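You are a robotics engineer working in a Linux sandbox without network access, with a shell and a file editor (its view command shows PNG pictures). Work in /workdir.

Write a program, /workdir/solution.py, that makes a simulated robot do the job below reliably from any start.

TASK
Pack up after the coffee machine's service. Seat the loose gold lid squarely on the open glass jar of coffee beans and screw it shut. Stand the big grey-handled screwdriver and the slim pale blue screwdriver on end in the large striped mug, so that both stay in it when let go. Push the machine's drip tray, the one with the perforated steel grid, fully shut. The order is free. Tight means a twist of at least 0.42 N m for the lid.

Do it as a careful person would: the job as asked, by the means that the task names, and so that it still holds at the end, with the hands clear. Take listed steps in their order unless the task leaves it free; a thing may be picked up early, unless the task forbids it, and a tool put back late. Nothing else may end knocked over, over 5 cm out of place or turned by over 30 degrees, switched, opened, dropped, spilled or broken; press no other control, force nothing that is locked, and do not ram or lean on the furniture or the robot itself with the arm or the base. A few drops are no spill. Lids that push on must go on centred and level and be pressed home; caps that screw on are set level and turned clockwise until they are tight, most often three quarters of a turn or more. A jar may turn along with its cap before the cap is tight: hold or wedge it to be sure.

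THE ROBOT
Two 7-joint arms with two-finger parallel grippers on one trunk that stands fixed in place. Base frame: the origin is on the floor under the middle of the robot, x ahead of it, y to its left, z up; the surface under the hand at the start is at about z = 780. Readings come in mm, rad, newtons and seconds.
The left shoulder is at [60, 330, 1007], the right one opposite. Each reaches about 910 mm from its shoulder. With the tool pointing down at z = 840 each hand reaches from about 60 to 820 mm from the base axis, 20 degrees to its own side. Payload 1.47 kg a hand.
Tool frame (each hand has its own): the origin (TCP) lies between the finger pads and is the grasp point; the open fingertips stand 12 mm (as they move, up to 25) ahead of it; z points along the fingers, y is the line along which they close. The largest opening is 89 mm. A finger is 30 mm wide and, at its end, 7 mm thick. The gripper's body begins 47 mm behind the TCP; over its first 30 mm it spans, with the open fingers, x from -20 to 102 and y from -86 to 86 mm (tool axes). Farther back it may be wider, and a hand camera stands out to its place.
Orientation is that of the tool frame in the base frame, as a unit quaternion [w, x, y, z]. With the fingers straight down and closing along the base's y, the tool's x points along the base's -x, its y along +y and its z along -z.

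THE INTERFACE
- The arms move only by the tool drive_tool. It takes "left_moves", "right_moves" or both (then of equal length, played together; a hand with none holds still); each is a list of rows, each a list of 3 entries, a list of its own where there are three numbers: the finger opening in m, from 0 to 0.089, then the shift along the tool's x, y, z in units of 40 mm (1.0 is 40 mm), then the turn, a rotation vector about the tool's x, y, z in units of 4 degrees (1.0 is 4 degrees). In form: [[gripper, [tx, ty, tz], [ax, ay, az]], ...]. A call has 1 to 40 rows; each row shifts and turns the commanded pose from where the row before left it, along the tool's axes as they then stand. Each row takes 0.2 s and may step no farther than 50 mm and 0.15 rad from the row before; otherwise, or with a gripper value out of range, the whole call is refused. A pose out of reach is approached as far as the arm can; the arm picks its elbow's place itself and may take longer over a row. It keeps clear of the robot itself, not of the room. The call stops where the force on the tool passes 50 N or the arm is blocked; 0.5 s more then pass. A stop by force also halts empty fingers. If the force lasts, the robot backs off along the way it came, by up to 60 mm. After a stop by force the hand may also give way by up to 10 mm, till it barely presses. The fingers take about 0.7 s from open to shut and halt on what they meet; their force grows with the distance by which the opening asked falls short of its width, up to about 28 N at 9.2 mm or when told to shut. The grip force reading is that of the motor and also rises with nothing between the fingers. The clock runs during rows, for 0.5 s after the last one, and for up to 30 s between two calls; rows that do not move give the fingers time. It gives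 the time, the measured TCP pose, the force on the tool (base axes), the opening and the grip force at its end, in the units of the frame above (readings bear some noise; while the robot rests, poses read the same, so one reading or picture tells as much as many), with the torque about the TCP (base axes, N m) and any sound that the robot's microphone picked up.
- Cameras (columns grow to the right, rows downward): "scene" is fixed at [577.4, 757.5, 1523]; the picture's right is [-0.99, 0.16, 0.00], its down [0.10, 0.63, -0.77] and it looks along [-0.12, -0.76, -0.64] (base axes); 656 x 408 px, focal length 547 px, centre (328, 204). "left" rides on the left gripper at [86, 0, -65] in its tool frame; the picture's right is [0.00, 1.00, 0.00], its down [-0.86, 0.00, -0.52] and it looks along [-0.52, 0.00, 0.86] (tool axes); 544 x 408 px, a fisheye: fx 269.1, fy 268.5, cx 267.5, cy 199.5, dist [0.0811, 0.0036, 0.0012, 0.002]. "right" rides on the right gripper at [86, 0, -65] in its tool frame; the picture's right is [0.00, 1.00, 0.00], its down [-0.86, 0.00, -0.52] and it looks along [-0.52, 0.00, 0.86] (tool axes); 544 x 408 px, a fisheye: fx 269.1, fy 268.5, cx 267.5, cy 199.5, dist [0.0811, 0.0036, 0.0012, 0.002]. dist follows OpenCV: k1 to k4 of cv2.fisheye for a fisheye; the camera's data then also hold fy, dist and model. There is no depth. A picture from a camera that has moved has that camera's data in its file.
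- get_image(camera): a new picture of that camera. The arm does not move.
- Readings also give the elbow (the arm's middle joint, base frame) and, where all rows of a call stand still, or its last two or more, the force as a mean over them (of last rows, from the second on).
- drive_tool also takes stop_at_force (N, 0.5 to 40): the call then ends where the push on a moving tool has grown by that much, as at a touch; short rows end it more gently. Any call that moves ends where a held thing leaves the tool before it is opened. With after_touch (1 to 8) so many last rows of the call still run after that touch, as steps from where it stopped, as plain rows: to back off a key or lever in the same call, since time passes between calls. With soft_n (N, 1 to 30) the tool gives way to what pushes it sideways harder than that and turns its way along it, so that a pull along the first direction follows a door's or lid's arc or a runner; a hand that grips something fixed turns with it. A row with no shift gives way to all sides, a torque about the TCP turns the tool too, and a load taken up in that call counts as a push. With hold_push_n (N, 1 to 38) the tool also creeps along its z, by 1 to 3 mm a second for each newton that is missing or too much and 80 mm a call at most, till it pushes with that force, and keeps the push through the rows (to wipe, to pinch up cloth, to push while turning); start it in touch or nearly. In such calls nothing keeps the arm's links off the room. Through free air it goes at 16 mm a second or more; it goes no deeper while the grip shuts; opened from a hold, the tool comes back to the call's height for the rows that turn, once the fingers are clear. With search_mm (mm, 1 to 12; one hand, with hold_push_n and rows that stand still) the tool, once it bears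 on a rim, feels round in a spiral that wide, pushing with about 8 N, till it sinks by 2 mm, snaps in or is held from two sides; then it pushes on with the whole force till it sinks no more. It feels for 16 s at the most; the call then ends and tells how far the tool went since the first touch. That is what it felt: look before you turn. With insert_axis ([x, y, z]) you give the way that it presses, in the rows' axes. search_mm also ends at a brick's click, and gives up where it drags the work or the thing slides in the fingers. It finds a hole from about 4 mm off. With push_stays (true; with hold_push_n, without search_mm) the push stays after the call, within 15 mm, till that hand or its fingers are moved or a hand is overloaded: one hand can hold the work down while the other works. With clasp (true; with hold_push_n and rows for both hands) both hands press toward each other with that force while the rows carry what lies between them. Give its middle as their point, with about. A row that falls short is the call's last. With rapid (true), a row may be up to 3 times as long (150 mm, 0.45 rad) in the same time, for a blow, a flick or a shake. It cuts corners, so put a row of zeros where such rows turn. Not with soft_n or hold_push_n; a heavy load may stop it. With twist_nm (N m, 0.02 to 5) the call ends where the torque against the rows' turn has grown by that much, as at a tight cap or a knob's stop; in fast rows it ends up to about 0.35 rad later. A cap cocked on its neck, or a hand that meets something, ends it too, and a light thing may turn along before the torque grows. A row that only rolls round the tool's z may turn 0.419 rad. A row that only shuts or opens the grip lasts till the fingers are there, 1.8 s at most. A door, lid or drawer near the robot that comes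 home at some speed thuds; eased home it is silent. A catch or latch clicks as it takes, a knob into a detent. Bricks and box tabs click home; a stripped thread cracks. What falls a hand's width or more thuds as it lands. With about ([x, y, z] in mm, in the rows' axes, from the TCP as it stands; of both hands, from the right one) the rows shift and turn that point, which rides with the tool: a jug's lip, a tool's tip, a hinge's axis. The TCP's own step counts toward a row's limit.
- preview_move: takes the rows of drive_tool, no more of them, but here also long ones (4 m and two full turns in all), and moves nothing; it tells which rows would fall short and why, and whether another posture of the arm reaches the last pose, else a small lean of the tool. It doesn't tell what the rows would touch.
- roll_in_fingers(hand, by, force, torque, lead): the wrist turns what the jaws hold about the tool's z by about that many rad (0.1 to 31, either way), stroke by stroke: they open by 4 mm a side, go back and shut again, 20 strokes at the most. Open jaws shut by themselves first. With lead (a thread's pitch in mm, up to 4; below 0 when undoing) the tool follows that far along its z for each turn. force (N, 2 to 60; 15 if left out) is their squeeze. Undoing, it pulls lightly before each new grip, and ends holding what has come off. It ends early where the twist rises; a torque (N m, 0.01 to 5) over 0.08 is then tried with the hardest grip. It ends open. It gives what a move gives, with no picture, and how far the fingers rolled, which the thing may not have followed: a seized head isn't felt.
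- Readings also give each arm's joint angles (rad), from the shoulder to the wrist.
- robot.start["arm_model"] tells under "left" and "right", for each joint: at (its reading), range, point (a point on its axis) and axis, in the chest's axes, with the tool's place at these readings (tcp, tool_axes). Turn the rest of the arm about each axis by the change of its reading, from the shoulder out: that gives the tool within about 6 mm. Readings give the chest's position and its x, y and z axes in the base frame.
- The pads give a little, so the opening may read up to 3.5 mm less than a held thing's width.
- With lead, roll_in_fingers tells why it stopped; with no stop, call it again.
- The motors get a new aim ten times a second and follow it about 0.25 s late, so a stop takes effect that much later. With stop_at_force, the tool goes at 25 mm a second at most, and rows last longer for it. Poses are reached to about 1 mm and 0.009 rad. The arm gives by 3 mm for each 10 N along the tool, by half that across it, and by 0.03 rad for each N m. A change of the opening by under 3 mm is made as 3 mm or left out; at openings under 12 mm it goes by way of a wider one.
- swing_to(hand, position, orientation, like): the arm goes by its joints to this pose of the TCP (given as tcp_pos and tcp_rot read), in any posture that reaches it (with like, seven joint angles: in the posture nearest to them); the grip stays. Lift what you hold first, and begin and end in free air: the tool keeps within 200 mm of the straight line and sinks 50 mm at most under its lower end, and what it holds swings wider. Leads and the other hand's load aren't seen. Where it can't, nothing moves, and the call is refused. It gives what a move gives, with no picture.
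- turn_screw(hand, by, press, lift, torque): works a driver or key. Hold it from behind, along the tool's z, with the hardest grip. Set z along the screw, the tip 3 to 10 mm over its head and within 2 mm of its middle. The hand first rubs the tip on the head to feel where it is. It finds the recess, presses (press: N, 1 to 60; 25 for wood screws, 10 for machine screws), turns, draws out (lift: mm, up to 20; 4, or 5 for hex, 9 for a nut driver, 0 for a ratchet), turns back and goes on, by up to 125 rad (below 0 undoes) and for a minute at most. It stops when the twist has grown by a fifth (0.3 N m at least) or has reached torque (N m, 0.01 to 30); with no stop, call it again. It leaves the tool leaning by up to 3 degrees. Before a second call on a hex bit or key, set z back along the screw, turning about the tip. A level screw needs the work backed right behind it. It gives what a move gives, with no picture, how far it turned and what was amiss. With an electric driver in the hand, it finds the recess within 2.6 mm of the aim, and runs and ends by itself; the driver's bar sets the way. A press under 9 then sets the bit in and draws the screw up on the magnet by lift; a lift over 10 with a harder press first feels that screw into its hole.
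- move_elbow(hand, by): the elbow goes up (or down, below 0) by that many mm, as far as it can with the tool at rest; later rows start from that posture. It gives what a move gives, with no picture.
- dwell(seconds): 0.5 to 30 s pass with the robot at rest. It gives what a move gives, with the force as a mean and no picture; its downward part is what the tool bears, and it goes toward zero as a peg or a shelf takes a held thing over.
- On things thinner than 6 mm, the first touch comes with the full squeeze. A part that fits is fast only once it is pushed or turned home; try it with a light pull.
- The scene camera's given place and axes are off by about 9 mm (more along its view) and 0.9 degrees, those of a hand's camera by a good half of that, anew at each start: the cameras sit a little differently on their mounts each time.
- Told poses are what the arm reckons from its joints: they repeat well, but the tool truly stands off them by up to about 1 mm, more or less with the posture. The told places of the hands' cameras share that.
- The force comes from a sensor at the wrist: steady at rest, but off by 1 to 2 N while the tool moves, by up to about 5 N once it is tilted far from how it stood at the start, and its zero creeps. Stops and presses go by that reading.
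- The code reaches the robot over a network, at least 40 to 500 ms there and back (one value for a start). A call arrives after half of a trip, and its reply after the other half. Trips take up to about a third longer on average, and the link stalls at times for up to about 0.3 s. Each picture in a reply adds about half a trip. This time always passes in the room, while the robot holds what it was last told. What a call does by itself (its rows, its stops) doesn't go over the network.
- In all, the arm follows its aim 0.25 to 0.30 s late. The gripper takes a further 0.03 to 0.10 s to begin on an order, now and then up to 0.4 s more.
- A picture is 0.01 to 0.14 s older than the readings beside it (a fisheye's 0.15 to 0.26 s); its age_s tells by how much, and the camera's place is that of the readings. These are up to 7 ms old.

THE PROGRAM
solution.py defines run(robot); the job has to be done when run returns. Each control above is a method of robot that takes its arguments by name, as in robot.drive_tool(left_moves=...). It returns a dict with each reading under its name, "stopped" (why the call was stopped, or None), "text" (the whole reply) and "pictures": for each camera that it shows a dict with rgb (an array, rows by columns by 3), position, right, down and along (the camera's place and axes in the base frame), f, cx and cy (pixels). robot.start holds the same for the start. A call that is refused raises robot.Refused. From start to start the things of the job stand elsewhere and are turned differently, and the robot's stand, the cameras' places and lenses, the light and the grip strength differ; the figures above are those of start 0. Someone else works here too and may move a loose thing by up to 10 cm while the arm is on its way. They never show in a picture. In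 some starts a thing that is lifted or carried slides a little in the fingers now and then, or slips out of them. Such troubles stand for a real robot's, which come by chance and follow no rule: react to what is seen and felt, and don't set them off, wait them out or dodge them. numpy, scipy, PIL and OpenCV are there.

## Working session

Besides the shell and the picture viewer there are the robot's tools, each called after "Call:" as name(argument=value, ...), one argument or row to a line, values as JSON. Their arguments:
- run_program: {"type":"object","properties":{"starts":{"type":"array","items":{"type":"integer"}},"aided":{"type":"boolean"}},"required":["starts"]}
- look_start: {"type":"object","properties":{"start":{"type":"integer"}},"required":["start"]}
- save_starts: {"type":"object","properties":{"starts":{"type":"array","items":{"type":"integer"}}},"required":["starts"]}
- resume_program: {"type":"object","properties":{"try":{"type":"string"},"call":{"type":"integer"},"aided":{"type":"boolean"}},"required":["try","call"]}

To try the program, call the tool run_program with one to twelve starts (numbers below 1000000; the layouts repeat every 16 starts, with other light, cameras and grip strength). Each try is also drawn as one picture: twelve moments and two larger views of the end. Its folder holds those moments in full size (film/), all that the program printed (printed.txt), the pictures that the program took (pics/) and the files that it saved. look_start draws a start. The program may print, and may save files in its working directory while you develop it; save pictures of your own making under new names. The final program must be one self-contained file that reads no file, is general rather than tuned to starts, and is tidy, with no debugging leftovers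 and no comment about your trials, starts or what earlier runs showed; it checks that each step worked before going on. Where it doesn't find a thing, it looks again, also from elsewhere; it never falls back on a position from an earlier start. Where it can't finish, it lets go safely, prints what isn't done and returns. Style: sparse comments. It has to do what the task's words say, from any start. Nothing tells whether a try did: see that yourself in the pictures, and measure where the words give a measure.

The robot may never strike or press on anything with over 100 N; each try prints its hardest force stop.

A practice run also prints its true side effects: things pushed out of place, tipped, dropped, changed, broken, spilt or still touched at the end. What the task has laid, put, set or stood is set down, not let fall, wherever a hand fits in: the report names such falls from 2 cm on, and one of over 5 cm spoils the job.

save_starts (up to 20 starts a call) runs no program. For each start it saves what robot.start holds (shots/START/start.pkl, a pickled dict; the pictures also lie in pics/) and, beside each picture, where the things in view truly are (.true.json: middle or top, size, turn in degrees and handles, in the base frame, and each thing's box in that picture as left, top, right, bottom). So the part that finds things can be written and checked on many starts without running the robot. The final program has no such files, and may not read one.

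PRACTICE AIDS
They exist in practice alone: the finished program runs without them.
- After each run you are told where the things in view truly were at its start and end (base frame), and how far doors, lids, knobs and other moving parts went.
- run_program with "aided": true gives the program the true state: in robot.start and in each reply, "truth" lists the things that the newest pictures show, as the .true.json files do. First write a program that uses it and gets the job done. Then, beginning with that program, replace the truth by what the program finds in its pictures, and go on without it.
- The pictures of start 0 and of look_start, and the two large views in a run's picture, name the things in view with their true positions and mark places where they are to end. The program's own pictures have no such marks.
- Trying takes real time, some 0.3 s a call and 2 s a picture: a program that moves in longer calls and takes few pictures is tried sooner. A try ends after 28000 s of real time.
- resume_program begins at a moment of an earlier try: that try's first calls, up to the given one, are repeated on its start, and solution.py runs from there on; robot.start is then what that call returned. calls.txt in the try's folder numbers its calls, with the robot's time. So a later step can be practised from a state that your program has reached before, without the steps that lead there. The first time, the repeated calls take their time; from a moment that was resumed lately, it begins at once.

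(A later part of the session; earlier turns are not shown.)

Call:
run_program(
  starts=[90823,90960,91097,91234,91371,91508,91645,91782,91919,92056],
)

```text
start 90823: the program ran to its end; ended at 232 s after 127 calls; force stops 0; side effects: none; picture: runs/035_start90823/film.png
truly, at the start (base frame, mm): bean jar middle [442.0, 240.0, 839.0], turned 69.0 degrees; grey screwdriver middle [749.0, 170.0, 791.0], turned -178.0 degrees; striped mug middle [536.0, -9.0, 825.0], turned -149.0 degrees; blue screwdriver middle [638.0, 144.0, 787.0], turned -172.0 degrees; drip tray middle [503.0, -212.0, 805.0], slid to 115.0 (shut 0.0, open 230.0); cup size dial middle [518.0, -125.0, 1056.0], turned to 0.0 degrees (shut 0.0, open 120.0); power key middle [516.0, -178.0, 1053.0], slid to -0.0 (shut 0.0, open 2.0); coffee key middle [515.0, -206.0, 1053.0], slid to -0.0 (shut 0.0, open 2.0); rinse key middle [516.0, -234.0, 1053.0], slid to -0.0 (shut 0.0, open 2.0); aroma dial middle [518.0, -285.0, 1053.0], turned to 0.0 degrees (shut 0.0, open 120.0); coffee spout middle [492.0, -206.0, 927.0], slid to 0.0 (shut 0.0, open 12.0); rail bracket middle [591.0, -268.0, 1057.0], slid to 0.0 (shut 0.0, open 8.0); drip grid middle [410.0, -199.0, 813.0], turned 180.0 degrees; grounds box middle [540.0, -224.0, 833.0], turned 180.0 degrees; brew unit middle [652.0, -252.0, 945.0], turned 180.0 degrees; service door middle [647.0, -301.0, 957.0], turned to 0.0 degrees (shut 0.0, open 100.0)
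truly, at the end (base frame, mm): bean jar middle [440.0, 240.0, 839.0], turned 69.0 degrees; grey screwdriver middle [581.0, 11.0, 873.0], turned 5.0 degrees; striped mug middle [536.0, -9.0, 825.0], turned -149.0 degrees; blue screwdriver middle [556.0, -2.0, 838.0], turned -61.0 degrees; drip tray middle [618.0, -213.0, 805.0], slid to -0.0 (shut 0.0, open 230.0); cup size dial middle [518.0, -125.0, 1056.0], turned to 0.0 degrees (shut 0.0, open 120.0); power key middle [516.0, -178.0, 1053.0], slid to -0.0 (shut 0.0, open 2.0); coffee key middle [515.0, -206.0, 1053.0], slid to -0.0 (shut 0.0, open 2.0); rinse key middle [516.0, -234.0, 1053.0], slid to -0.0 (shut 0.0, open 2.0); coffee spout middle [492.0, -206.0, 926.0], slid to 0.1 (shut 0.0, open 12.0); rail bracket middle [591.0, -268.0, 1057.0], slid to -0.0 (shut 0.0, open 8.0); flat brush middle [609.0, 73.0, 784.0], turned -170.0 degrees; lid middle [440.0, 240.0, 894.0], turned -50.0 degrees; coffee machine middle [694.0, -199.0, 942.0], turned 180.0 degrees; drip grid middle [525.0, -199.0, 813.0], turned 180.0 degrees; old outlet valve middle [746.0, 16.0, 798.0], turned 180.0 degrees
truly, parts that move: drip tray slides from 0 (shut) to 230 (open) mm: 115 at the start, -0 to 115 on the way, -0 at the end; cup size dial turns from 0 (shut) to 120 (open) degrees: 0 at the start, 0 to 0 on the way, 0 at the end; power key slides from 0 (shut) to 2 (open) mm: -0 at the start, -0 to -0 on the way, -0 at the end; coffee key slides from 0 (shut) to 2 (open) mm: -0 at the start, -0 to -0 on the way, -0 at the end; rinse key slides from 0 (shut) to 2 (open) mm: -0 at the start, -0 to -0 on the way, -0 at the end; aroma dial turns from 0 (shut) to 120 (open) degrees: 0 at the start, 0 to 0 on the way, 0 at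 the end; coffee spout slides from 0 (shut) to 12 (open) mm: 0 at the start, 0 to 0.1 on the way, 0.1 at the end; rail bracket slides from 0 (shut) to 8 (open) mm: 0 at the start, 0 to 0 on the way, -0 at the end
all done

start 90960: the program ran to its end; ended at 241 s after 127 calls; force stops 0; side effects: none; picture: runs/035_start90960/film.png
truly, at the start (base frame, mm): bean jar middle [405.0, 309.0, 839.0], turned 6.0 degrees; grey screwdriver middle [799.0, 170.0, 791.0], turned -178.0 degrees; striped mug middle [586.0, -9.0, 825.0], turned -149.0 degrees; blue screwdriver middle [688.0, 144.0, 787.0], turned -172.0 degrees; drip tray middle [553.0, -213.0, 805.0], slid to 115.0 (shut 0.0, open 230.0); cup size dial middle [568.0, -125.0, 1056.0], turned to 0.0 degrees (shut 0.0, open 120.0); power key middle [566.0, -178.0, 1053.0], slid to -0.0 (shut 0.0, open 2.0); coffee key middle [565.0, -206.0, 1053.0], slid to -0.0 (shut 0.0, open 2.0); rinse key middle [566.0, -234.0, 1053.0], slid to -0.0 (shut 0.0, open 2.0); aroma dial middle [568.0, -285.0, 1053.0], turned to 0.0 degrees (shut 0.0, open 120.0); coffee spout middle [542.0, -206.0, 927.0], slid to 0.0 (shut 0.0, open 12.0); rail bracket middle [641.0, -268.0, 1057.0], slid to 0.0 (shut 0.0, open 8.0); drip grid middle [460.0, -199.0, 813.0], turned 180.0 degrees; brew unit middle [702.0, -252.0, 945.0], turned 180.0 degrees; lid middle [380.0, 170.0, 787.0], turned 180.0 degrees; grounds box middle [590.0, -224.0, 833.0], turned 180.0 degrees
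truly, at the end (base frame, mm): bean jar middle [406.0, 310.0, 839.0], turned 5.0 degrees; grey screwdriver middle [633.0, 5.0, 872.0], turned -3.0 degrees; striped mug middle [586.0, -9.0, 825.0], turned -149.0 degrees; blue screwdriver middle [606.0, -5.0, 840.0], turned -68.0 degrees; drip tray middle [668.0, -213.0, 805.0], slid to -0.0 (shut 0.0, open 230.0); cup size dial middle [568.0, -125.0, 1056.0], turned to 0.0 degrees (shut 0.0, open 120.0); coffee spout middle [542.0, -206.0, 926.0], slid to 0.1 (shut 0.0, open 12.0); flat brush middle [659.0, 73.0, 784.0], turned -170.0 degrees; coffee machine middle [744.0, -199.0, 942.0], turned 180.0 degrees; old outlet valve middle [796.0, 16.0, 798.0], turned 180.0 degrees; brew unit middle [702.0, -252.0, 945.0], turned 180.0 degrees; drip grid middle [574.0, -199.0, 813.0], turned 180.0 degrees; torch switch middle [663.0, 285.0, 816.0], slid to -0.0 (shut 0.0, open 6.0); syringe middle [833.0, 117.0, 788.0], turned -41.0 degrees; service door middle [697.0, -301.0, 957.0], turned to 0.0 degrees (shut 0.0, open 100.0); pocket torch middle [672.0, 289.0, 797.0], turned 20.0 degrees
truly, parts that move: drip tray slides from 0 (shut) to 230 (open) mm: 115 at the start, -0 to 115 on the way, -0 at the end; cup size dial turns from 0 (shut) to 120 (open) degrees: 0 at the start, 0 to 0 on the way, 0 at the end; power key slides from 0 (shut) to 2 (open) mm: -0 at the start, -0 to -0 on the way, -0 at the end; coffee key slides from 0 (shut) to 2 (open) mm: -0 at the start, -0 to -0 on the way, -0 at the end; rinse key slides from 0 (shut) to 2 (open) mm: -0 at the start, -0 to -0 on the way, -0 at the end; aroma dial turns from 0 (shut) to 120 (open) degrees: 0 at the start, 0 to 0 on the way, 0 at the end; coffee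 spout slides from 0 (shut) to 12 (open) mm: 0 at the start, 0 to 0.1 on the way, 0.1 at the end; rail bracket slides from 0 (shut) to 8 (open) mm: 0 at the start, 0 to 0 on the way, 0 at the end
all done

start 91097: the program ran to its end; ended at 248 s after 130 calls; force stops 0; side effects: none; picture: runs/035_start91097/film.png
truly, at the start (base frame, mm): bean jar middle [407.0, 328.0, 839.0], turned -5.0 degrees; grey screwdriver middle [799.0, 170.0, 791.0], turned -178.0 degrees; striped mug middle [586.0, -9.0, 825.0], turned -149.0 degrees; blue screwdriver middle [688.0, 144.0, 787.0], turned -172.0 degrees; drip tray middle [553.0, -212.0, 805.0], slid to 115.0 (shut 0.0, open 230.0); cup size dial middle [568.0, -124.0, 1056.0], turned to 0.0 degrees (shut 0.0, open 120.0); power key middle [566.0, -178.0, 1053.0], slid to -0.0 (shut 0.0, open 2.0); coffee key middle [565.0, -206.0, 1053.0], slid to -0.0 (shut 0.0, open 2.0); rinse key middle [566.0, -234.0, 1053.0], slid to -0.0 (shut 0.0, open 2.0); aroma dial middle [568.0, -285.0, 1053.0], turned to 0.0 degrees (shut 0.0, open 120.0); coffee spout middle [542.0, -206.0, 927.0], slid to 0.0 (shut 0.0, open 12.0); rail bracket middle [642.0, -268.0, 1057.0], slid to 0.0 (shut 0.0, open 8.0); drip grid middle [460.0, -199.0, 813.0], turned -180.0 degrees; lid middle [380.0, 170.0, 787.0], turned -180.0 degrees; brew unit middle [702.0, -252.0, 945.0], turned -180.0 degrees; grounds box middle [590.0, -224.0, 833.0], turned -180.0 degrees
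truly, at the end (base frame, mm): bean jar middle [406.0, 328.0, 839.0], turned -6.0 degrees; grey screwdriver middle [629.0, 17.0, 873.0], turned 16.0 degrees; striped mug middle [586.0, -9.0, 825.0], turned -149.0 degrees; blue screwdriver middle [607.0, 0.0, 839.0], turned -48.0 degrees; drip tray middle [668.0, -212.0, 805.0], slid to -0.0 (shut 0.0, open 230.0); cup size dial middle [568.0, -124.0, 1056.0], turned to 0.0 degrees (shut 0.0, open 120.0); coffee spout middle [542.0, -206.0, 926.0], slid to 0.1 (shut 0.0, open 12.0); aroma dial middle [568.0, -285.0, 1053.0], turned to 0.0 degrees (shut 0.0, open 120.0); flat brush middle [659.0, 74.0, 784.0], turned -170.0 degrees; coffee machine middle [744.0, -198.0, 942.0], turned 180.0 degrees; rail bracket middle [642.0, -268.0, 1057.0], slid to 0.0 (shut 0.0, open 8.0); old outlet valve middle [796.0, 16.0, 798.0], turned 180.0 degrees; brew unit middle [702.0, -252.0, 945.0], turned -180.0 degrees; drip grid middle [575.0, -199.0, 813.0], turned 180.0 degrees; torch switch middle [663.0, 286.0, 816.0], slid to -0.0 (shut 0.0, open 6.0); syringe middle [833.0, 117.0, 788.0], turned -41.0 degrees
truly, parts that move: drip tray slides from 0 (shut) to 230 (open) mm: 115 at the start, -0 to 115 on the way, -0 at the end; cup size dial turns from 0 (shut) to 120 (open) degrees: 0 at the start, 0 to 0 on the way, 0 at the end; power key slides from 0 (shut) to 2 (open) mm: -0 at the start, -0 to -0 on the way, -0 at the end; coffee key slides from 0 (shut) to 2 (open) mm: -0 at the start, -0 to -0 on the way, -0 at the end; rinse key slides from 0 (shut) to 2 (open) mm: -0 at the start, -0 to -0 on the way, -0 at the end; aroma dial turns from 0 (shut) to 120 (open) degrees: 0 at the start, 0 to 0 on the way, 0 at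 the end; coffee spout slides from 0 (shut) to 12 (open) mm: 0 at the start, 0 to 0.1 on the way, 0.1 at the end; rail bracket slides from 0 (shut) to 8 (open) mm: 0 at the start, 0 to 0 on the way, 0 at the end
all done

start 91234: the program ran to its end; ended at 261 s after 136 calls; force stops 0; side effects: none; picture: runs/035_start91234/film.png
truly, at the start (base frame, mm): bean jar middle [473.0, 342.0, 839.0], turned -176.0 degrees; grey screwdriver middle [799.0, 120.0, 791.0], turned -178.0 degrees; striped mug middle [586.0, -59.0, 825.0], turned -149.0 degrees; blue screwdriver middle [688.0, 94.0, 787.0], turned -172.0 degrees; drip tray middle [553.0, -263.0, 805.0], slid to 115.0 (shut 0.0, open 230.0); cup size dial middle [568.0, -175.0, 1056.0], turned to 0.0 degrees (shut 0.0, open 120.0); power key middle [566.0, -228.0, 1053.0], slid to -0.0 (shut 0.0, open 2.0); coffee key middle [565.0, -256.0, 1053.0], slid to -0.0 (shut 0.0, open 2.0); rinse key middle [566.0, -284.0, 1053.0], slid to -0.0 (shut 0.0, open 2.0); coffee spout middle [542.0, -256.0, 927.0], slid to 0.0 (shut 0.0, open 12.0); aroma dial middle [568.0, -335.0, 1053.0], turned to 0.0 degrees (shut 0.0, open 120.0); drip grid middle [460.0, -249.0, 813.0], turned 180.0 degrees; rail bracket middle [641.0, -318.0, 1057.0], slid to 0.0 (shut 0.0, open 8.0); grounds box middle [590.0, -274.0, 833.0], turned 180.0 degrees; lid middle [380.0, 120.0, 787.0], turned 180.0 degrees; coffee puck middle [616.0, -247.0, 796.0], turned 180.0 degrees
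truly, at the end (base frame, mm): bean jar middle [475.0, 343.0, 839.0], turned -178.0 degrees; grey screwdriver middle [630.0, -34.0, 874.0], turned 8.0 degrees; striped mug middle [586.0, -59.0, 825.0], turned -149.0 degrees; blue screwdriver middle [607.0, -49.0, 838.0], turned -46.0 degrees; drip tray middle [668.0, -263.0, 805.0], slid to -0.0 (shut 0.0, open 230.0); cup size dial middle [568.0, -175.0, 1056.0], turned to 0.0 degrees (shut 0.0, open 120.0); flat brush middle [659.0, 23.0, 784.0], turned -170.0 degrees; rail bracket middle [641.0, -318.0, 1057.0], slid to 0.0 (shut 0.0, open 8.0); coffee machine middle [744.0, -249.0, 942.0], turned 180.0 degrees; old outlet valve middle [796.0, -34.0, 798.0], turned 180.0 degrees; brew unit middle [702.0, -302.0, 945.0], turned 180.0 degrees; torch switch middle [663.0, 235.0, 816.0], slid to -0.0 (shut 0.0, open 6.0); drip grid middle [575.0, -249.0, 813.0], turned 180.0 degrees; pocket torch middle [672.0, 239.0, 797.0], turned 20.0 degrees; syringe middle [833.0, 67.0, 788.0], turned -41.0 degrees; service door middle [697.0, -351.0, 957.0], turned to 0.0 degrees (shut 0.0, open 100.0)
truly, parts that move: drip tray slides from 0 (shut) to 230 (open) mm: 115 at the start, -0 to 115 on the way, -0 at the end; cup size dial turns from 0 (shut) to 120 (open) degrees: 0 at the start, 0 to 0 on the way, 0 at the end; power key slides from 0 (shut) to 2 (open) mm: -0 at the start, -0 to -0 on the way, -0 at the end; coffee key slides from 0 (shut) to 2 (open) mm: -0 at the start, -0 to -0 on the way, -0 at the end; rinse key slides from 0 (shut) to 2 (open) mm: -0 at the start, -0 to -0 on the way, -0 at the end; coffee spout slides from 0 (shut) to 12 (open) mm: 0 at the start, 0 to 0.1 on the way, 0.1 at the end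; aroma dial turns from 0 (shut) to 120 (open) degrees: 0 at the start, 0 to 0 on the way, 0 at the end; rail bracket slides from 0 (shut) to 8 (open) mm: 0 at the start, 0 to 0 on the way, 0 at the end
all done

start 91371: the program ran to its end; ended at 291 s after 133 calls; force stops 0; side effects: none; picture: runs/035_start91371/film.png
truly, at the start (base frame, mm): bean jar middle [475.0, 180.0, 839.0], turned -115.0 degrees; grey screwdriver middle [749.0, 170.0, 791.0], turned -178.0 degrees; striped mug middle [536.0, -9.0, 825.0], turned -149.0 degrees; blue screwdriver middle [638.0, 144.0, 787.0], turned -172.0 degrees; drip tray middle [503.0, -212.0, 805.0], slid to 115.0 (shut 0.0, open 230.0); cup size dial middle [518.0, -125.0, 1056.0], turned to 0.0 degrees (shut 0.0, open 120.0); power key middle [516.0, -178.0, 1053.0], slid to -0.0 (shut 0.0, open 2.0); coffee key middle [515.0, -206.0, 1053.0], slid to -0.0 (shut 0.0, open 2.0); coffee spout middle [492.0, -206.0, 927.0], slid to 0.0 (shut 0.0, open 12.0); aroma dial middle [518.0, -285.0, 1053.0], turned to 0.0 degrees (shut 0.0, open 120.0); rail bracket middle [591.0, -268.0, 1057.0], slid to 0.0 (shut 0.0, open 8.0); lid middle [330.0, 170.0, 787.0], turned 180.0 degrees; drip grid middle [410.0, -199.0, 813.0], turned 180.0 degrees; torch switch middle [613.0, 285.0, 816.0], slid to -0.0 (shut 0.0, open 6.0); grounds box middle [540.0, -224.0, 833.0], turned 180.0 degrees; brew unit middle [652.0, -252.0, 945.0], turned 180.0 degrees
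truly, at the end (base frame, mm): bean jar middle [476.0, 181.0, 839.0], turned -115.0 degrees; grey screwdriver middle [583.0, -5.0, 872.0], turned -18.0 degrees; striped mug middle [536.0, -9.0, 825.0], turned -149.0 degrees; blue screwdriver middle [552.0, -7.0, 839.0], turned -111.0 degrees; drip tray middle [618.0, -213.0, 805.0], slid to -0.0 (shut 0.0, open 230.0); cup size dial middle [518.0, -125.0, 1056.0], turned to 0.0 degrees (shut 0.0, open 120.0); power key middle [516.0, -178.0, 1053.0], slid to -0.0 (shut 0.0, open 2.0); coffee key middle [515.0, -206.0, 1053.0], slid to -0.0 (shut 0.0, open 2.0); rinse key middle [516.0, -234.0, 1053.0], slid to -0.0 (shut 0.0, open 2.0); coffee spout middle [492.0, -206.0, 926.0], slid to 0.1 (shut 0.0, open 12.0); lid middle [476.0, 181.0, 894.0], turned -111.0 degrees; rail bracket middle [591.0, -268.0, 1057.0], slid to 0.0 (shut 0.0, open 8.0); coffee machine middle [694.0, -199.0, 942.0], turned 180.0 degrees; brew unit middle [652.0, -252.0, 945.0], turned 180.0 degrees; flat brush middle [609.0, 73.0, 784.0], turned -170.0 degrees; drip grid middle [525.0, -199.0, 813.0], turned 180.0 degrees
truly, parts that move: drip tray slides from 0 (shut) to 230 (open) mm: 115 at the start, -0 to 115 on the way, -0 at the end; cup size dial turns from 0 (shut) to 120 (open) degrees: 0 at the start, 0 to 0 on the way, 0 at the end; power key slides from 0 (shut) to 2 (open) mm: -0 at the start, -0 to -0 on the way, -0 at the end; coffee key slides from 0 (shut) to 2 (open) mm: -0 at the start, -0 to -0 on the way, -0 at the end; coffee spout slides from 0 (shut) to 12 (open) mm: 0 at the start, 0 to 0.1 on the way, 0.1 at the end; aroma dial turns from 0 (shut) to 120 (open) degrees: 0 at the start, 0 to 0 on the way, 0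 at the end; rail bracket slides from 0 (shut) to 8 (open) mm: 0 at the start, 0 to 0 on the way, 0 at the end; torch switch slides from 0 (shut) to 6 (open) mm: -0 at the start, -0 to -0 on the way, -0 at the end
all done

start 91508: the program ran to its end; ended at 259 s after 127 calls; force stops 0; side effects: none; picture: runs/035_start91508/film.png
truly, at the start (base frame, mm): bean jar middle [353.0, 341.0, 839.0], turned -54.0 degrees; grey screwdriver middle [749.0, 220.0, 791.0], turned -178.0 degrees; striped mug middle [536.0, 41.0, 825.0], turned -149.0 degrees; blue screwdriver middle [638.0, 194.0, 787.0], turned -172.0 degrees; drip tray middle [503.0, -162.0, 805.0], slid to 115.0 (shut 0.0, open 230.0); cup size dial middle [518.0, -75.0, 1056.0], turned to 0.0 degrees (shut 0.0, open 120.0); power key middle [516.0, -128.0, 1053.0], slid to -0.0 (shut 0.0, open 2.0); coffee key middle [515.0, -156.0, 1053.0], slid to -0.0 (shut 0.0, open 2.0); rinse key middle [516.0, -184.0, 1053.0], slid to -0.0 (shut 0.0, open 2.0); aroma dial middle [518.0, -235.0, 1053.0], turned to 0.0 degrees (shut 0.0, open 120.0); coffee spout middle [492.0, -156.0, 927.0], slid to 0.0 (shut 0.0, open 12.0); rail bracket middle [591.0, -218.0, 1057.0], slid to 0.0 (shut 0.0, open 8.0); lid middle [330.0, 220.0, 787.0], turned 180.0 degrees; brew unit middle [652.0, -202.0, 945.0], turned 180.0 degrees; drip grid middle [410.0, -149.0, 813.0], turned 180.0 degrees; coffee machine middle [694.0, -149.0, 942.0], turned 180.0 degrees
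truly, at the end (base frame, mm): bean jar middle [353.0, 342.0, 839.0], turned -54.0 degrees; grey screwdriver middle [580.0, 66.0, 873.0], turned 14.0 degrees; striped mug middle [536.0, 41.0, 825.0], turned -149.0 degrees; blue screwdriver middle [558.0, 49.0, 839.0], turned -46.0 degrees; drip tray middle [618.0, -163.0, 805.0], slid to 0.0 (shut 0.0, open 230.0); cup size dial middle [518.0, -75.0, 1056.0], turned to 0.0 degrees (shut 0.0, open 120.0); coffee spout middle [492.0, -156.0, 926.0], slid to 0.1 (shut 0.0, open 12.0); coffee machine middle [694.0, -149.0, 942.0], turned 180.0 degrees; brew unit middle [652.0, -202.0, 945.0], turned 180.0 degrees; drip grid middle [525.0, -149.0, 813.0], turned 180.0 degrees; flat brush middle [609.0, 123.0, 784.0], turned -170.0 degrees; service door middle [647.0, -251.0, 957.0], turned to 0.0 degrees (shut 0.0, open 100.0); old outlet valve middle [746.0, 66.0, 798.0], turned 180.0 degrees; grounds box middle [655.0, -174.0, 833.0], turned 180.0 degrees; bottle hopper middle [821.0, -200.0, 1113.0], turned 180.0 degrees; feed hose middle [831.0, -124.0, 880.0]
truly, parts that move: drip tray slides from 0 (shut) to 230 (open) mm: 115 at the start, -0 to 115 on the way, 0 at the end; cup size dial turns from 0 (shut) to 120 (open) degrees: 0 at the start, 0 to 0 on the way, 0 at the end; power key slides from 0 (shut) to 2 (open) mm: -0 at the start, -0 to -0 on the way, -0 at the end; coffee key slides from 0 (shut) to 2 (open) mm: -0 at the start, -0 to -0 on the way, -0 at the end; rinse key slides from 0 (shut) to 2 (open) mm: -0 at the start, -0 to -0 on the way, -0 at the end; aroma dial turns from 0 (shut) to 120 (open) degrees: 0 at the start, 0 to 0 on the way, 0 at the end; coffee spout slides from 0 (shut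) to 12 (open) mm: 0 at the start, 0 to 0.1 on the way, 0.1 at the end; rail bracket slides from 0 (shut) to 8 (open) mm: 0 at the start, 0 to 0 on the way, 0 at the end
all done

start 91645: the program ran to its end; ended at 252 s after 131 calls; force stops 0; side effects: none; picture: runs/035_start91645/film.png
truly, at the start (base frame, mm): bean jar middle [441.0, 340.0, 839.0], turned -162.0 degrees; grey screwdriver middle [849.0, 170.0, 791.0], turned -178.0 degrees; striped mug middle [636.0, -9.0, 825.0], turned -149.0 degrees; blue screwdriver middle [738.0, 144.0, 787.0], turned -172.0 degrees; drip tray middle [603.0, -213.0, 805.0], slid to 115.0 (shut 0.0, open 230.0); cup size dial middle [618.0, -125.0, 1056.0], turned to 0.0 degrees (shut 0.0, open 120.0); power key middle [616.0, -178.0, 1053.0], slid to -0.0 (shut 0.0, open 2.0); coffee key middle [615.0, -206.0, 1053.0], slid to -0.0 (shut 0.0, open 2.0); rinse key middle [616.0, -234.0, 1053.0], slid to -0.0 (shut 0.0, open 2.0); coffee spout middle [592.0, -206.0, 927.0], slid to 0.0 (shut 0.0, open 12.0); aroma dial middle [618.0, -285.0, 1053.0], turned to 0.0 degrees (shut 0.0, open 120.0); lid middle [430.0, 170.0, 787.0], turned 180.0 degrees; drip grid middle [510.0, -199.0, 813.0], turned 180.0 degrees; rail bracket middle [691.0, -268.0, 1057.0], slid to 0.0 (shut 0.0, open 8.0); grounds box middle [640.0, -224.0, 833.0], turned 180.0 degrees; brew unit middle [752.0, -252.0, 945.0], turned 180.0 degrees
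truly, at the end (base frame, mm): bean jar middle [441.0, 341.0, 839.0], turned -163.0 degrees; grey screwdriver middle [681.0, 11.0, 873.0], turned 6.0 degrees; striped mug middle [636.0, -9.0, 825.0], turned -149.0 degrees; blue screwdriver middle [656.0, -2.0, 838.0], turned -62.0 degrees; drip tray middle [718.0, -213.0, 805.0], slid to -0.0 (shut 0.0, open 230.0); cup size dial middle [618.0, -125.0, 1056.0], turned to 0.0 degrees (shut 0.0, open 120.0); flat brush middle [709.0, 73.0, 784.0], turned -170.0 degrees; coffee spout middle [592.0, -206.0, 926.0], slid to 0.1 (shut 0.0, open 12.0); rail bracket middle [691.0, -268.0, 1057.0], slid to 0.0 (shut 0.0, open 8.0); coffee machine middle [794.0, -199.0, 942.0], turned 180.0 degrees; old outlet valve middle [846.0, 16.0, 798.0], turned 180.0 degrees; brew unit middle [752.0, -252.0, 945.0], turned 180.0 degrees; torch switch middle [713.0, 285.0, 816.0], slid to -0.0 (shut 0.0, open 6.0); drip grid middle [625.0, -199.0, 813.0], turned 180.0 degrees; pocket torch middle [722.0, 288.0, 797.0], turned 20.0 degrees; syringe middle [883.0, 117.0, 788.0], turned -41.0 degrees
truly, parts that move: drip tray slides from 0 (shut) to 230 (open) mm: 115 at the start, -0 to 115 on the way, -0 at the end; cup size dial turns from 0 (shut) to 120 (open) degrees: 0 at the start, 0 to 0 on the way, 0 at the end; power key slides from 0 (shut) to 2 (open) mm: -0 at the start, -0 to -0 on the way, -0 at the end; coffee key slides from 0 (shut) to 2 (open) mm: -0 at the start, -0 to -0 on the way, -0 at the end; rinse key slides from 0 (shut) to 2 (open) mm: -0 at the start, -0 to -0 on the way, -0 at the end; coffee spout slides from 0 (shut) to 12 (open) mm: 0 at the start, 0 to 0.1 on the way, 0.1 at the end; aroma dial turns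 from 0 (shut) to 120 (open) degrees: 0 at the start, 0 to 0 on the way, 0 at the end; rail bracket slides from 0 (shut) to 8 (open) mm: 0 at the start, 0 to 0 on the way, 0 at the end
all done

start 91782: the program ran to its end; ended at 280 s after 129 calls; force stops 0; side effects: none; picture: runs/035_start91782/film.png
truly, at the start (base frame, mm): bean jar middle [284.0, 346.0, 839.0], turned 17.0 degrees; grey screwdriver middle [749.0, 220.0, 791.0], turned -178.0 degrees; striped mug middle [536.0, 41.0, 825.0], turned -149.0 degrees; blue screwdriver middle [638.0, 194.0, 787.0], turned -172.0 degrees; drip tray middle [503.0, -162.0, 805.0], slid to 115.0 (shut 0.0, open 230.0); cup size dial middle [518.0, -75.0, 1056.0], turned to 0.0 degrees (shut 0.0, open 120.0); power key middle [516.0, -128.0, 1053.0], slid to -0.0 (shut 0.0, open 2.0); coffee key middle [515.0, -156.0, 1053.0], slid to -0.0 (shut 0.0, open 2.0); rinse key middle [516.0, -184.0, 1053.0], slid to -0.0 (shut 0.0, open 2.0); aroma dial middle [518.0, -235.0, 1053.0], turned to 0.0 degrees (shut 0.0, open 120.0); coffee spout middle [492.0, -156.0, 927.0], slid to 0.0 (shut 0.0, open 12.0); rail bracket middle [591.0, -218.0, 1057.0], slid to 0.0 (shut 0.0, open 8.0); drip grid middle [410.0, -149.0, 813.0], turned 180.0 degrees; lid middle [330.0, 220.0, 787.0], turned 180.0 degrees; grounds box middle [540.0, -174.0, 833.0], turned 180.0 degrees; brew unit middle [652.0, -202.0, 945.0], turned 180.0 degrees
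truly, at the end (base frame, mm): bean jar middle [286.0, 348.0, 839.0], turned 15.0 degrees; grey screwdriver middle [578.0, 68.0, 873.0], turned 17.0 degrees; striped mug middle [536.0, 41.0, 825.0], turned -149.0 degrees; blue screwdriver middle [557.0, 50.0, 839.0], turned -47.0 degrees; drip tray middle [618.0, -163.0, 805.0], slid to -0.0 (shut 0.0, open 230.0); cup size dial middle [518.0, -75.0, 1056.0], turned to 0.0 degrees (shut 0.0, open 120.0); power key middle [516.0, -128.0, 1053.0], slid to -0.0 (shut 0.0, open 2.0); coffee key middle [515.0, -156.0, 1053.0], slid to -0.0 (shut 0.0, open 2.0); rinse key middle [516.0, -184.0, 1053.0], slid to -0.0 (shut 0.0, open 2.0); coffee spout middle [492.0, -156.0, 926.0], slid to 0.1 (shut 0.0, open 12.0); aroma dial middle [518.0, -235.0, 1053.0], turned to 0.0 degrees (shut 0.0, open 120.0); coffee machine middle [694.0, -149.0, 942.0], turned 180.0 degrees; flat brush middle [609.0, 123.0, 784.0], turned -170.0 degrees; drip grid middle [525.0, -149.0, 813.0], turned 180.0 degrees; brew unit middle [652.0, -202.0, 945.0], turned 180.0 degrees; service door middle [647.0, -251.0, 957.0], turned to 0.0 degrees (shut 0.0, open 100.0)
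truly, parts that move: drip tray slides from 0 (shut) to 230 (open) mm: 115 at the start, -0 to 115 on the way, -0 at the end; cup size dial turns from 0 (shut) to 120 (open) degrees: 0 at the start, 0 to 0 on the way, 0 at the end; power key slides from 0 (shut) to 2 (open) mm: -0 at the start, -0 to -0 on the way, -0 at the end; coffee key slides from 0 (shut) to 2 (open) mm: -0 at the start, -0 to -0 on the way, -0 at the end; rinse key slides from 0 (shut) to 2 (open) mm: -0 at the start, -0 to -0 on the way, -0 at the end; aroma dial turns from 0 (shut) to 120 (open) degrees: 0 at the start, 0 to 0 on the way, 0 at the end; coffee spout slides from 0 (shut) to 12 (open) mm: 0 at the start, 0 to 0.1 on the way, 0.1 at the end; rail bracket slides from 0 (shut) to 8 (open) mm: 0 at the start, 0 to 0 on the way, -0 at the end
all done

start 91919: the program ran to its end; ended at 268 s after 134 calls; force stops 0; side effects: none; picture: runs/035_start91919/film.png
truly, at the start (base frame, mm): bean jar middle [467.0, 278.0, 839.0], turned 21.0 degrees; grey screwdriver middle [799.0, 120.0, 791.0], turned -178.0 degrees; striped mug middle [586.0, -59.0, 825.0], turned -149.0 degrees; blue screwdriver middle [688.0, 94.0, 787.0], turned -172.0 degrees; drip tray middle [553.0, -262.0, 805.0], slid to 115.0 (shut 0.0, open 230.0); cup size dial middle [568.0, -174.0, 1056.0], turned to 0.0 degrees (shut 0.0, open 120.0); power key middle [566.0, -228.0, 1053.0], slid to -0.0 (shut 0.0, open 2.0); coffee key middle [565.0, -256.0, 1053.0], slid to -0.0 (shut 0.0, open 2.0); rinse key middle [566.0, -284.0, 1053.0], slid to -0.0 (shut 0.0, open 2.0); lid middle [380.0, 120.0, 787.0], turned -180.0 degrees; coffee spout middle [542.0, -256.0, 927.0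], slid to 0.0 (shut 0.0, open 12.0); aroma dial middle [568.0, -335.0, 1053.0], turned to 0.0 degrees (shut 0.0, open 120.0); rail bracket middle [642.0, -318.0, 1057.0], slid to 0.0 (shut 0.0, open 8.0); drip grid middle [460.0, -249.0, 813.0], turned -180.0 degrees; torch switch middle [663.0, 236.0, 816.0], slid to -0.0 (shut 0.0, open 6.0); grounds box middle [590.0, -274.0, 833.0], turned -180.0 degrees
truly, at the end (base frame, mm): bean jar middle [466.0, 279.0, 839.0], turned 21.0 degrees; grey screwdriver middle [631.0, -37.0, 873.0], turned 5.0 degrees; striped mug middle [586.0, -59.0, 825.0], turned -149.0 degrees; blue screwdriver middle [606.0, -50.0, 838.0], turned -52.0 degrees; drip tray middle [668.0, -262.0, 805.0], slid to -0.0 (shut 0.0, open 230.0); cup size dial middle [568.0, -174.0, 1056.0], turned to 0.0 degrees (shut 0.0, open 120.0); power key middle [566.0, -228.0, 1053.0], slid to -0.0 (shut 0.0, open 2.0); coffee key middle [565.0, -256.0, 1053.0], slid to -0.0 (shut 0.0, open 2.0); coffee spout middle [542.0, -256.0, 926.0], slid to 0.1 (shut 0.0, open 12.0); rinse key middle [566.0, -284.0, 1053.0], slid to -0.0 (shut 0.0, open 2.0); flat brush middle [659.0, 24.0, 784.0], turned -170.0 degrees; coffee machine middle [744.0, -248.0, 942.0], turned 180.0 degrees; old outlet valve middle [796.0, -34.0, 798.0], turned 180.0 degrees; brew unit middle [702.0, -302.0, 945.0], turned -180.0 degrees; torch switch middle [663.0, 236.0, 816.0], slid to -0.0 (shut 0.0, open 6.0); lid middle [466.0, 279.0, 894.0], turned -82.0 degrees
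truly, parts that move: drip tray slides from 0 (shut) to 230 (open) mm: 115 at the start, -0 to 115 on the way, -0 at the end; cup size dial turns from 0 (shut) to 120 (open) degrees: 0 at the start, 0 to 0 on the way, 0 at the end; power key slides from 0 (shut) to 2 (open) mm: -0 at the start, -0 to -0 on the way, -0 at the end; coffee key slides from 0 (shut) to 2 (open) mm: -0 at the start, -0 to -0 on the way, -0 at the end; rinse key slides from 0 (shut) to 2 (open) mm: -0 at the start, -0 to -0 on the way, -0 at the end; coffee spout slides from 0 (shut) to 12 (open) mm: 0 at the start, 0 to 0.1 on the way, 0.1 at the end; aroma dial turns from 0 (shut) to 120 (open) degrees: 0 at the start, 0 to 0 on the way, 0 at the end; rail bracket slides from 0 (shut) to 8 (open) mm: 0 at the start, 0 to 0 on the way, 0 at the end
all done

start 92056: the program ran to its end; ended at 244 s after 130 calls; force stops 0; side effects: none; picture: runs/035_start92056/film.png
truly, at the start (base frame, mm): bean jar middle [550.0, 330.0, 839.0], turned -81.0 degrees; grey screwdriver middle [799.0, 220.0, 791.0], turned -178.0 degrees; striped mug middle [586.0, 41.0, 825.0], turned -149.0 degrees; blue screwdriver middle [688.0, 194.0, 787.0], turned -172.0 degrees; drip tray middle [553.0, -162.0, 805.0], slid to 115.0 (shut 0.0, open 230.0); cup size dial middle [568.0, -74.0, 1056.0], turned to 0.0 degrees (shut 0.0, open 120.0); power key middle [566.0, -128.0, 1053.0], slid to -0.0 (shut 0.0, open 2.0); coffee key middle [565.0, -156.0, 1053.0], slid to -0.0 (shut 0.0, open 2.0); rinse key middle [566.0, -184.0, 1053.0], slid to -0.0 (shut 0.0, open 2.0); aroma dial middle [568.0, -235.0, 1053.0], turned to 0.0 degrees (shut 0.0, open 120.0); coffee spout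 middle [542.0, -156.0, 927.0], slid to 0.0 (shut 0.0, open 12.0); rail bracket middle [642.0, -218.0, 1057.0], slid to 0.0 (shut 0.0, open 8.0); drip grid middle [460.0, -149.0, 813.0], turned -180.0 degrees; grounds box middle [590.0, -174.0, 833.0], turned -180.0 degrees; brew unit middle [702.0, -202.0, 945.0], turned -180.0 degrees; coffee puck middle [616.0, -147.0, 796.0], turned -180.0 degrees
truly, at the end (base frame, mm): bean jar middle [550.0, 332.0, 839.0], turned -81.0 degrees; grey screwdriver middle [631.0, 63.0, 873.0], turned 8.0 degrees; striped mug middle [586.0, 41.0, 825.0], turned -149.0 degrees; blue screwdriver middle [606.0, 48.0, 839.0], turned -55.0 degrees; drip tray middle [668.0, -162.0, 805.0], slid to -0.0 (shut 0.0, open 230.0); cup size dial middle [568.0, -74.0, 1056.0], turned to 0.0 degrees (shut 0.0, open 120.0); power key middle [566.0, -128.0, 1053.0], slid to -0.0 (shut 0.0, open 2.0); coffee key middle [565.0, -156.0, 1053.0], slid to -0.0 (shut 0.0, open 2.0); rinse key middle [566.0, -184.0, 1053.0], slid to -0.0 (shut 0.0, open 2.0); coffee spout middle [542.0, -156.0, 926.0], slid to 0.1 (shut 0.0, open 12.0); aroma dial middle [568.0, -235.0, 1053.0], turned to 0.0 degrees (shut 0.0, open 120.0); flat brush middle [659.0, 124.0, 784.0], turned -170.0 degrees; lid middle [550.0, 332.0, 894.0], turned -77.0 degrees; coffee machine middle [744.0, -148.0, 942.0], turned 180.0 degrees; rail bracket middle [642.0, -218.0, 1057.0], slid to 0.0 (shut 0.0, open 8.0); old outlet valve middle [796.0, 66.0, 798.0], turned 180.0 degrees
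truly, parts that move: drip tray slides from 0 (shut) to 230 (open) mm: 115 at the start, -0 to 115 on the way, -0 at the end; cup size dial turns from 0 (shut) to 120 (open) degrees: 0 at the start, 0 to 0 on the way, 0 at the end; power key slides from 0 (shut) to 2 (open) mm: -0 at the start, -0 to -0 on the way, -0 at the end; coffee key slides from 0 (shut) to 2 (open) mm: -0 at the start, -0 to -0 on the way, -0 at the end; rinse key slides from 0 (shut) to 2 (open) mm: -0 at the start, -0 to -0 on the way, -0 at the end; aroma dial turns from 0 (shut) to 120 (open) degrees: 0 at the start, 0 to 0 on the way, 0 at the end; coffee spout slides from 0 (shut) to 12 (open) mm: 0 at the start, 0 to 0.1 on the way, 0.1 at the end; rail bracket slides from 0 (shut) to 8 (open) mm: 0 at the start, 0 to 0 on the way, 0 at the end
all done
```

```bash
cd /workdir && ls runs/035_start90823 runs/035_start90823/film && cat dev/mont.py && grep -n -i "twist\|roll_in" runs/035_start90823/calls.txt | cut -c1-400 | head -20; head -c 1500 runs/035_start90823/calls.txt; echo; for d in runs/03[45]_*; do echo $d: $(cat $d/printed.txt); done
```

```text
runs/035_start90823:
calls.txt
film
film.png
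pics
printed.txt
solution.py

runs/035_start90823/film:
00_0s.png
01_20s.png
02_32s.png
03_55s.png
04_71s.png
05_92s.png
06_103s.png
07_125s.png
08_149s.png
09_180s.png
10_201s.png
11_232s.png
import pickle,sys,cv2,numpy as np
def mont(ims,cols,out,scale=1):
    h=max(i.shape[0] for i in ims); w=max(i.shape[1] for i in ims)
    ims=[np.pad(i,((0,h-i.shape[0]),(0,w-i.shape[1]),(0,0))) for i in ims]
    while len(ims)%cols: ims.append(np.zeros_like(ims[0]))
    g=np.vstack([np.hstack(ims[i:i+cols]) for i in range(0,len(ims),cols)])
    if scale!=1: g=cv2.resize(g,None,fx=scale,fy=scale,interpolation=cv2.INTER_AREA if scale<1 else cv2.INTER_CUBIC)
    cv2.imwrite(out,g[...,::-1])
if __name__=='__main__':
    S=pickle.load(open(sys.argv[1]+'/shots.pkl','rb'))['shots']
    idx=list(map(int,sys.argv[2:])) or range(len(S))
    ims=[]
    for i in idx:
        im=S[i]['pic']['rgb'].copy()
        if im.shape[1]>544: im=cv2.resize(im,(544,338),interpolation=cv2.INTER_AREA)
        cv2.putText(im,f"{i} {S[i]['tag']}",(4,16),0,0.55,(255,0,255),2); ims.append(im)
    mont(ims,3,'/workdir/dev/z.png')
1 1.6 s drive_tool
2 1.7 s get_image
3 3.6 s drive_tool
4 5.2 s drive_tool
5 7.0 s drive_tool
6 13.6 s drive_tool
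7 20.2 s drive_tool
8 21.4 s drive_tool
9 22.6 s drive_tool
10 24.8 s drive_tool
11 24.9 s get_image
12 26.6 s drive_tool
13 28.6 s drive_tool
14 28.7 s get_image
15 32.4 s drive_tool
16 32.5 s get_image
17 36.2 s drive_tool
18 36.3 s get_image
19 38.1 s drive_tool
20 38.2 s get_image
21 41.7 s drive_tool
22 41.8 s get_image
23 49.8 s drive_tool
24 49.9 s get_image
25 51.7 s drive_tool
26 51.8 s get_image
27 53.1 s drive_tool
28 54.9 s drive_tool
29 56.6 s drive_tool
30 56.7 s get_image
31 58.4 s drive_tool
32 60.6 s drive_tool
33 62.6 s drive_tool
34 62.7 s get_image
35 62.9 s get_image
36 64.4 s drive_tool
37 65.6 s drive_tool
38 68.6 s drive_tool
39 68.7 s get_image
40 70.0 s drive_tool
41 71.5 s drive_tool
42 71.5 s get_image
43 75.5 s swing_to
44 77.2 s drive_tool
45 78.7 s drive_tool
46 79.9 s drive_tool
47 83.5 s drive_tool
48 85.2 s drive_tool
49 85.3 s get_image
50 87.0 s drive_tool
51 88.4 s drive_tool
52 92.0 s drive_tool
53 93.2 s drive_tool
54 96.2 s drive_tool
55 97.9 s drive_tool
56 101.9 s drive_tool
57 103.1 s drive_tool
58 106.2 s drive_tool
59 107.3 s drive_tool
60 108.5 s drive_tool
61 110.3 s drive_tool
62 113.9 s drive_tool
63 115.1 s drive_tool
64 118.1 s drive_tool
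65 119.3 s drive_tool
66 122.1 s drive_tool
67 123.3 s drive_tool
68 124.5 s drive_tool
69 125.7 s drive_tool
70 126.9 s drive_tool
71 128.1 s drive_tool
72 129.3 s drive_tool
73
runs/034_start90001: all done
runs/034_start90138: all done
runs/034_start90275: all done
runs/034_start90412: all done
runs/034_start90549: all done
runs/034_start90686: all done
runs/035_start90823: all done
runs/035_start90960: all done
runs/035_start91097: all done
runs/035_start91234: all done
runs/035_start91371: all done
runs/035_start91508: all done
runs/035_start91645: all done
runs/035_start91782: all done
runs/035_start91919: all done
runs/035_start92056: all done
```

```bash
cd /workdir && grep -n "TIGHT\|twist_nm\|def " solution.py | sed -n 1,200p
```

```text
24:def unit(v):
29:def turn(rotvec):
33:def rotvec_of(R):
37:def heading(degrees):
42:def bearing(v):
46:def wrap(degrees):
50:def at_height(xy, z):
54:def apart(a, b):
58:def tool_axes(azimuth, tilt=0.0):
65:def tip_reach(gap):
75:    def __init__(self, start, name):
85:    def forward(self, q):
94:    def solve(self, p, R, q):
112:    def __init__(self, p0, R0, p1, R1):
119:    def at(self, u):
122:    def steps(self, stride, angle):
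130:    def __init__(self, robot, name):
137:    def read(self, what):
141:    def pose(self):
145:    def follow(self, path, q):
154:    def route(self, p0, R0, p1, R1, q):
167:    def rehearse(self, poses, posture=None):
182:    def swing(self, p, R, posture):
193:    def drive(self, rows, **options):
208:    def try_move(self, p, R=None, stride=40.0, angle=0.13, **options):
220:    def move(self, p, R=None, **options):
224:    def feel(self, p, force, R=None, stride=4.0):
228:    def settle(self, p, R):
236:    def grip(self, gap):
244:def hand_boxes(gap):
262:def box_points(box, spacing):
279:    def __init__(self, picture, hand, gap, mount=np.zeros(6), gain=1.0, cast=0.0):
290:    def develop(self, gain, cast=0.0):
293:    def pose(self, mount):
296:    def remount(self, mount):
302:    def hide(self, points):
305:    def pixels(self, points):
312:    def sample(self, points):
319:def balance(views):
332:def level_grid(centre, half, step):
339:def blur(image, sigma):
343:def grain(view, grid):
352:def peak(score):
365:def matches(first, second, grid, reach):
383:def calibrate(views, centre):
397:        def misses(x):
400:            def spots(k, rays):
430:def ramp(value, low, high):
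434:def circle(radius, count, height=0.0, span=360.0):
439:def units(vectors):
443:def placed(points, origins, xs, zs=UP):
449:def yellowish(tones):
453:def golden(tones):
457:def neutral(tones):
461:def bluish(tones):
465:def light(tones):
469:def excess(view, tone, here, there):
475:def edges(view, inside, outside):
482:def both_sides(values):
486:def joined(*signs):
492:def lid_signs(view, tops):
497:def lid_outline(view, tops, normals=UP):
504:def jar_signs(view, rings):
509:def jar_outline(view, rings):
516:def mug_stripes(view, rims, yellow=(46, 56, 83), pale=(35, 66, 74), count=8):
525:def mug_signs(view, rims):
531:def mug_lip(view, rims):
536:def mug_outline(view, rims):
540:def along_driver(view, butts, axes, spots):
546:def contour(driver, spacing, fewest):
556:def driver_signs(driver, view, butts, axes):
562:    def tone(tones):
567:def driver_outline(driver, view, butts, axes):
573:def handle_signs(driver, view, butts, axes):
586:def tray_signs(view, fronts, axes):
600:def lattice(*axes):
604:def scorer(views, signs):
606:    def score(poses):
614:def climb(score, start, steps):
624:def search(score, centre, reach, step, headings=None, count=4):
640:def level(signs):
642:    def lying(view, poses):
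648:def find_round(signs, outline, height, step, least, views, near, reach):
653:def find_tray(views, near, reach):
659:def driver_likeness(driver, view, butt, axis):
678:def find_driver(driver, views, near, reach):
702:def mug_in_place(view, mug):
709:def fit_lid(view, top, normal, steps, count=2):
713:    def place(moves):
717:    def likely(moves):
725:def find_standing(driver, views, mug):
729:    def place(poses):
756:def outside(beyond):
761:def rod_points(driver, butt, axis, start, end):
773:    def __init__(self):
778:    def by_machine(self, points):
782:    def gaps(self, points):
784:        def upright(name, radius, height):
803:    def risk(self, arm, trail, gap, load=(), meant=()):
833:TIGHT = 0.62
839:def aimed(target, distance, azimuth, tilt):
845:def aligned(first, second, onto_first, onto_second):
847:    def frame(a, b):
853:def thread(degrees):
860:    def __init__(self, robot):
874:    def safest(self, arm, routes, gap=None, meant=(), whole=False, posture=None):
892:    def travel(self, arm, *goals):
904:    def check_hold(self):
908:    def look(self, arm, hiding=True):
916:    def survey(self, *names):
940:    def locate(self, name):
948:    def sight(self, name, viewpoints):
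965:    def confirm(self, name):
973:    def rise(self):
978:    def put_back(self):
987:    def back_off(self):
1004:    def holding(self, name):
1011:    def spot_tray(self):
1019:    def push_tray(self, tray):
1045:    def shut_tray(self):
1057:    def take_lid(self):
1060:        def above(lid):
1075:    def is_upturned(self, lid):
1085:    def turn_lid_over(self):
1116:    def fetch_lid(self):
1126:    def lift_lid(self, lid):
1143:    def holding_route(self, jar):
1154:    def stroke_range(self, jar):
1165:    def lid_in_hand(self):
1173:    def seat_lid(self):
1176:        def beside(jar):
1180:        def seated():
1207:    def lid_on_jar(self):
1218:    def revisit_lid(self):
1233:    def clasp_lid(self, top, azimuth):
1242:    def twist(self, top, start, end):
1248:                snug = not left.drive(thread(start - end), twist_nm=0.2)
1249:            while snug and wrap(bearing(left.R[:, 0]) - end) > 0 and left.read("ft_torque")[2] - rest < TIGHT:
1252:            tight = left.read("ft_torque")[2] - rest >= TIGHT
1258:    def untwist(self, top, start, end):
1266:    def screw_lid(self):
1291:    def close_jar(self):
1301:    def take_driver(self, driver):
1304:        def above(pose):
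1308:        def grasp(pose, tilt):
1339:    def insertions(self, driver, mug):
1352:                def pose(height, back, lean):
1360:    def lower_driver(self, driver, mouth, low):
1364:        def tip_height():
1378:    def trace_driver(self, driver):
1386:    def stand_driver(self, driver):
1394:        def beside(mug):
1425:    def inspect_mug(self):
1453:    def attempt(self, step, *arguments):
1461:    def start_afresh(self):
1471:    def persist(self, tries, step, *arguments):
1482:def run(robot):
```

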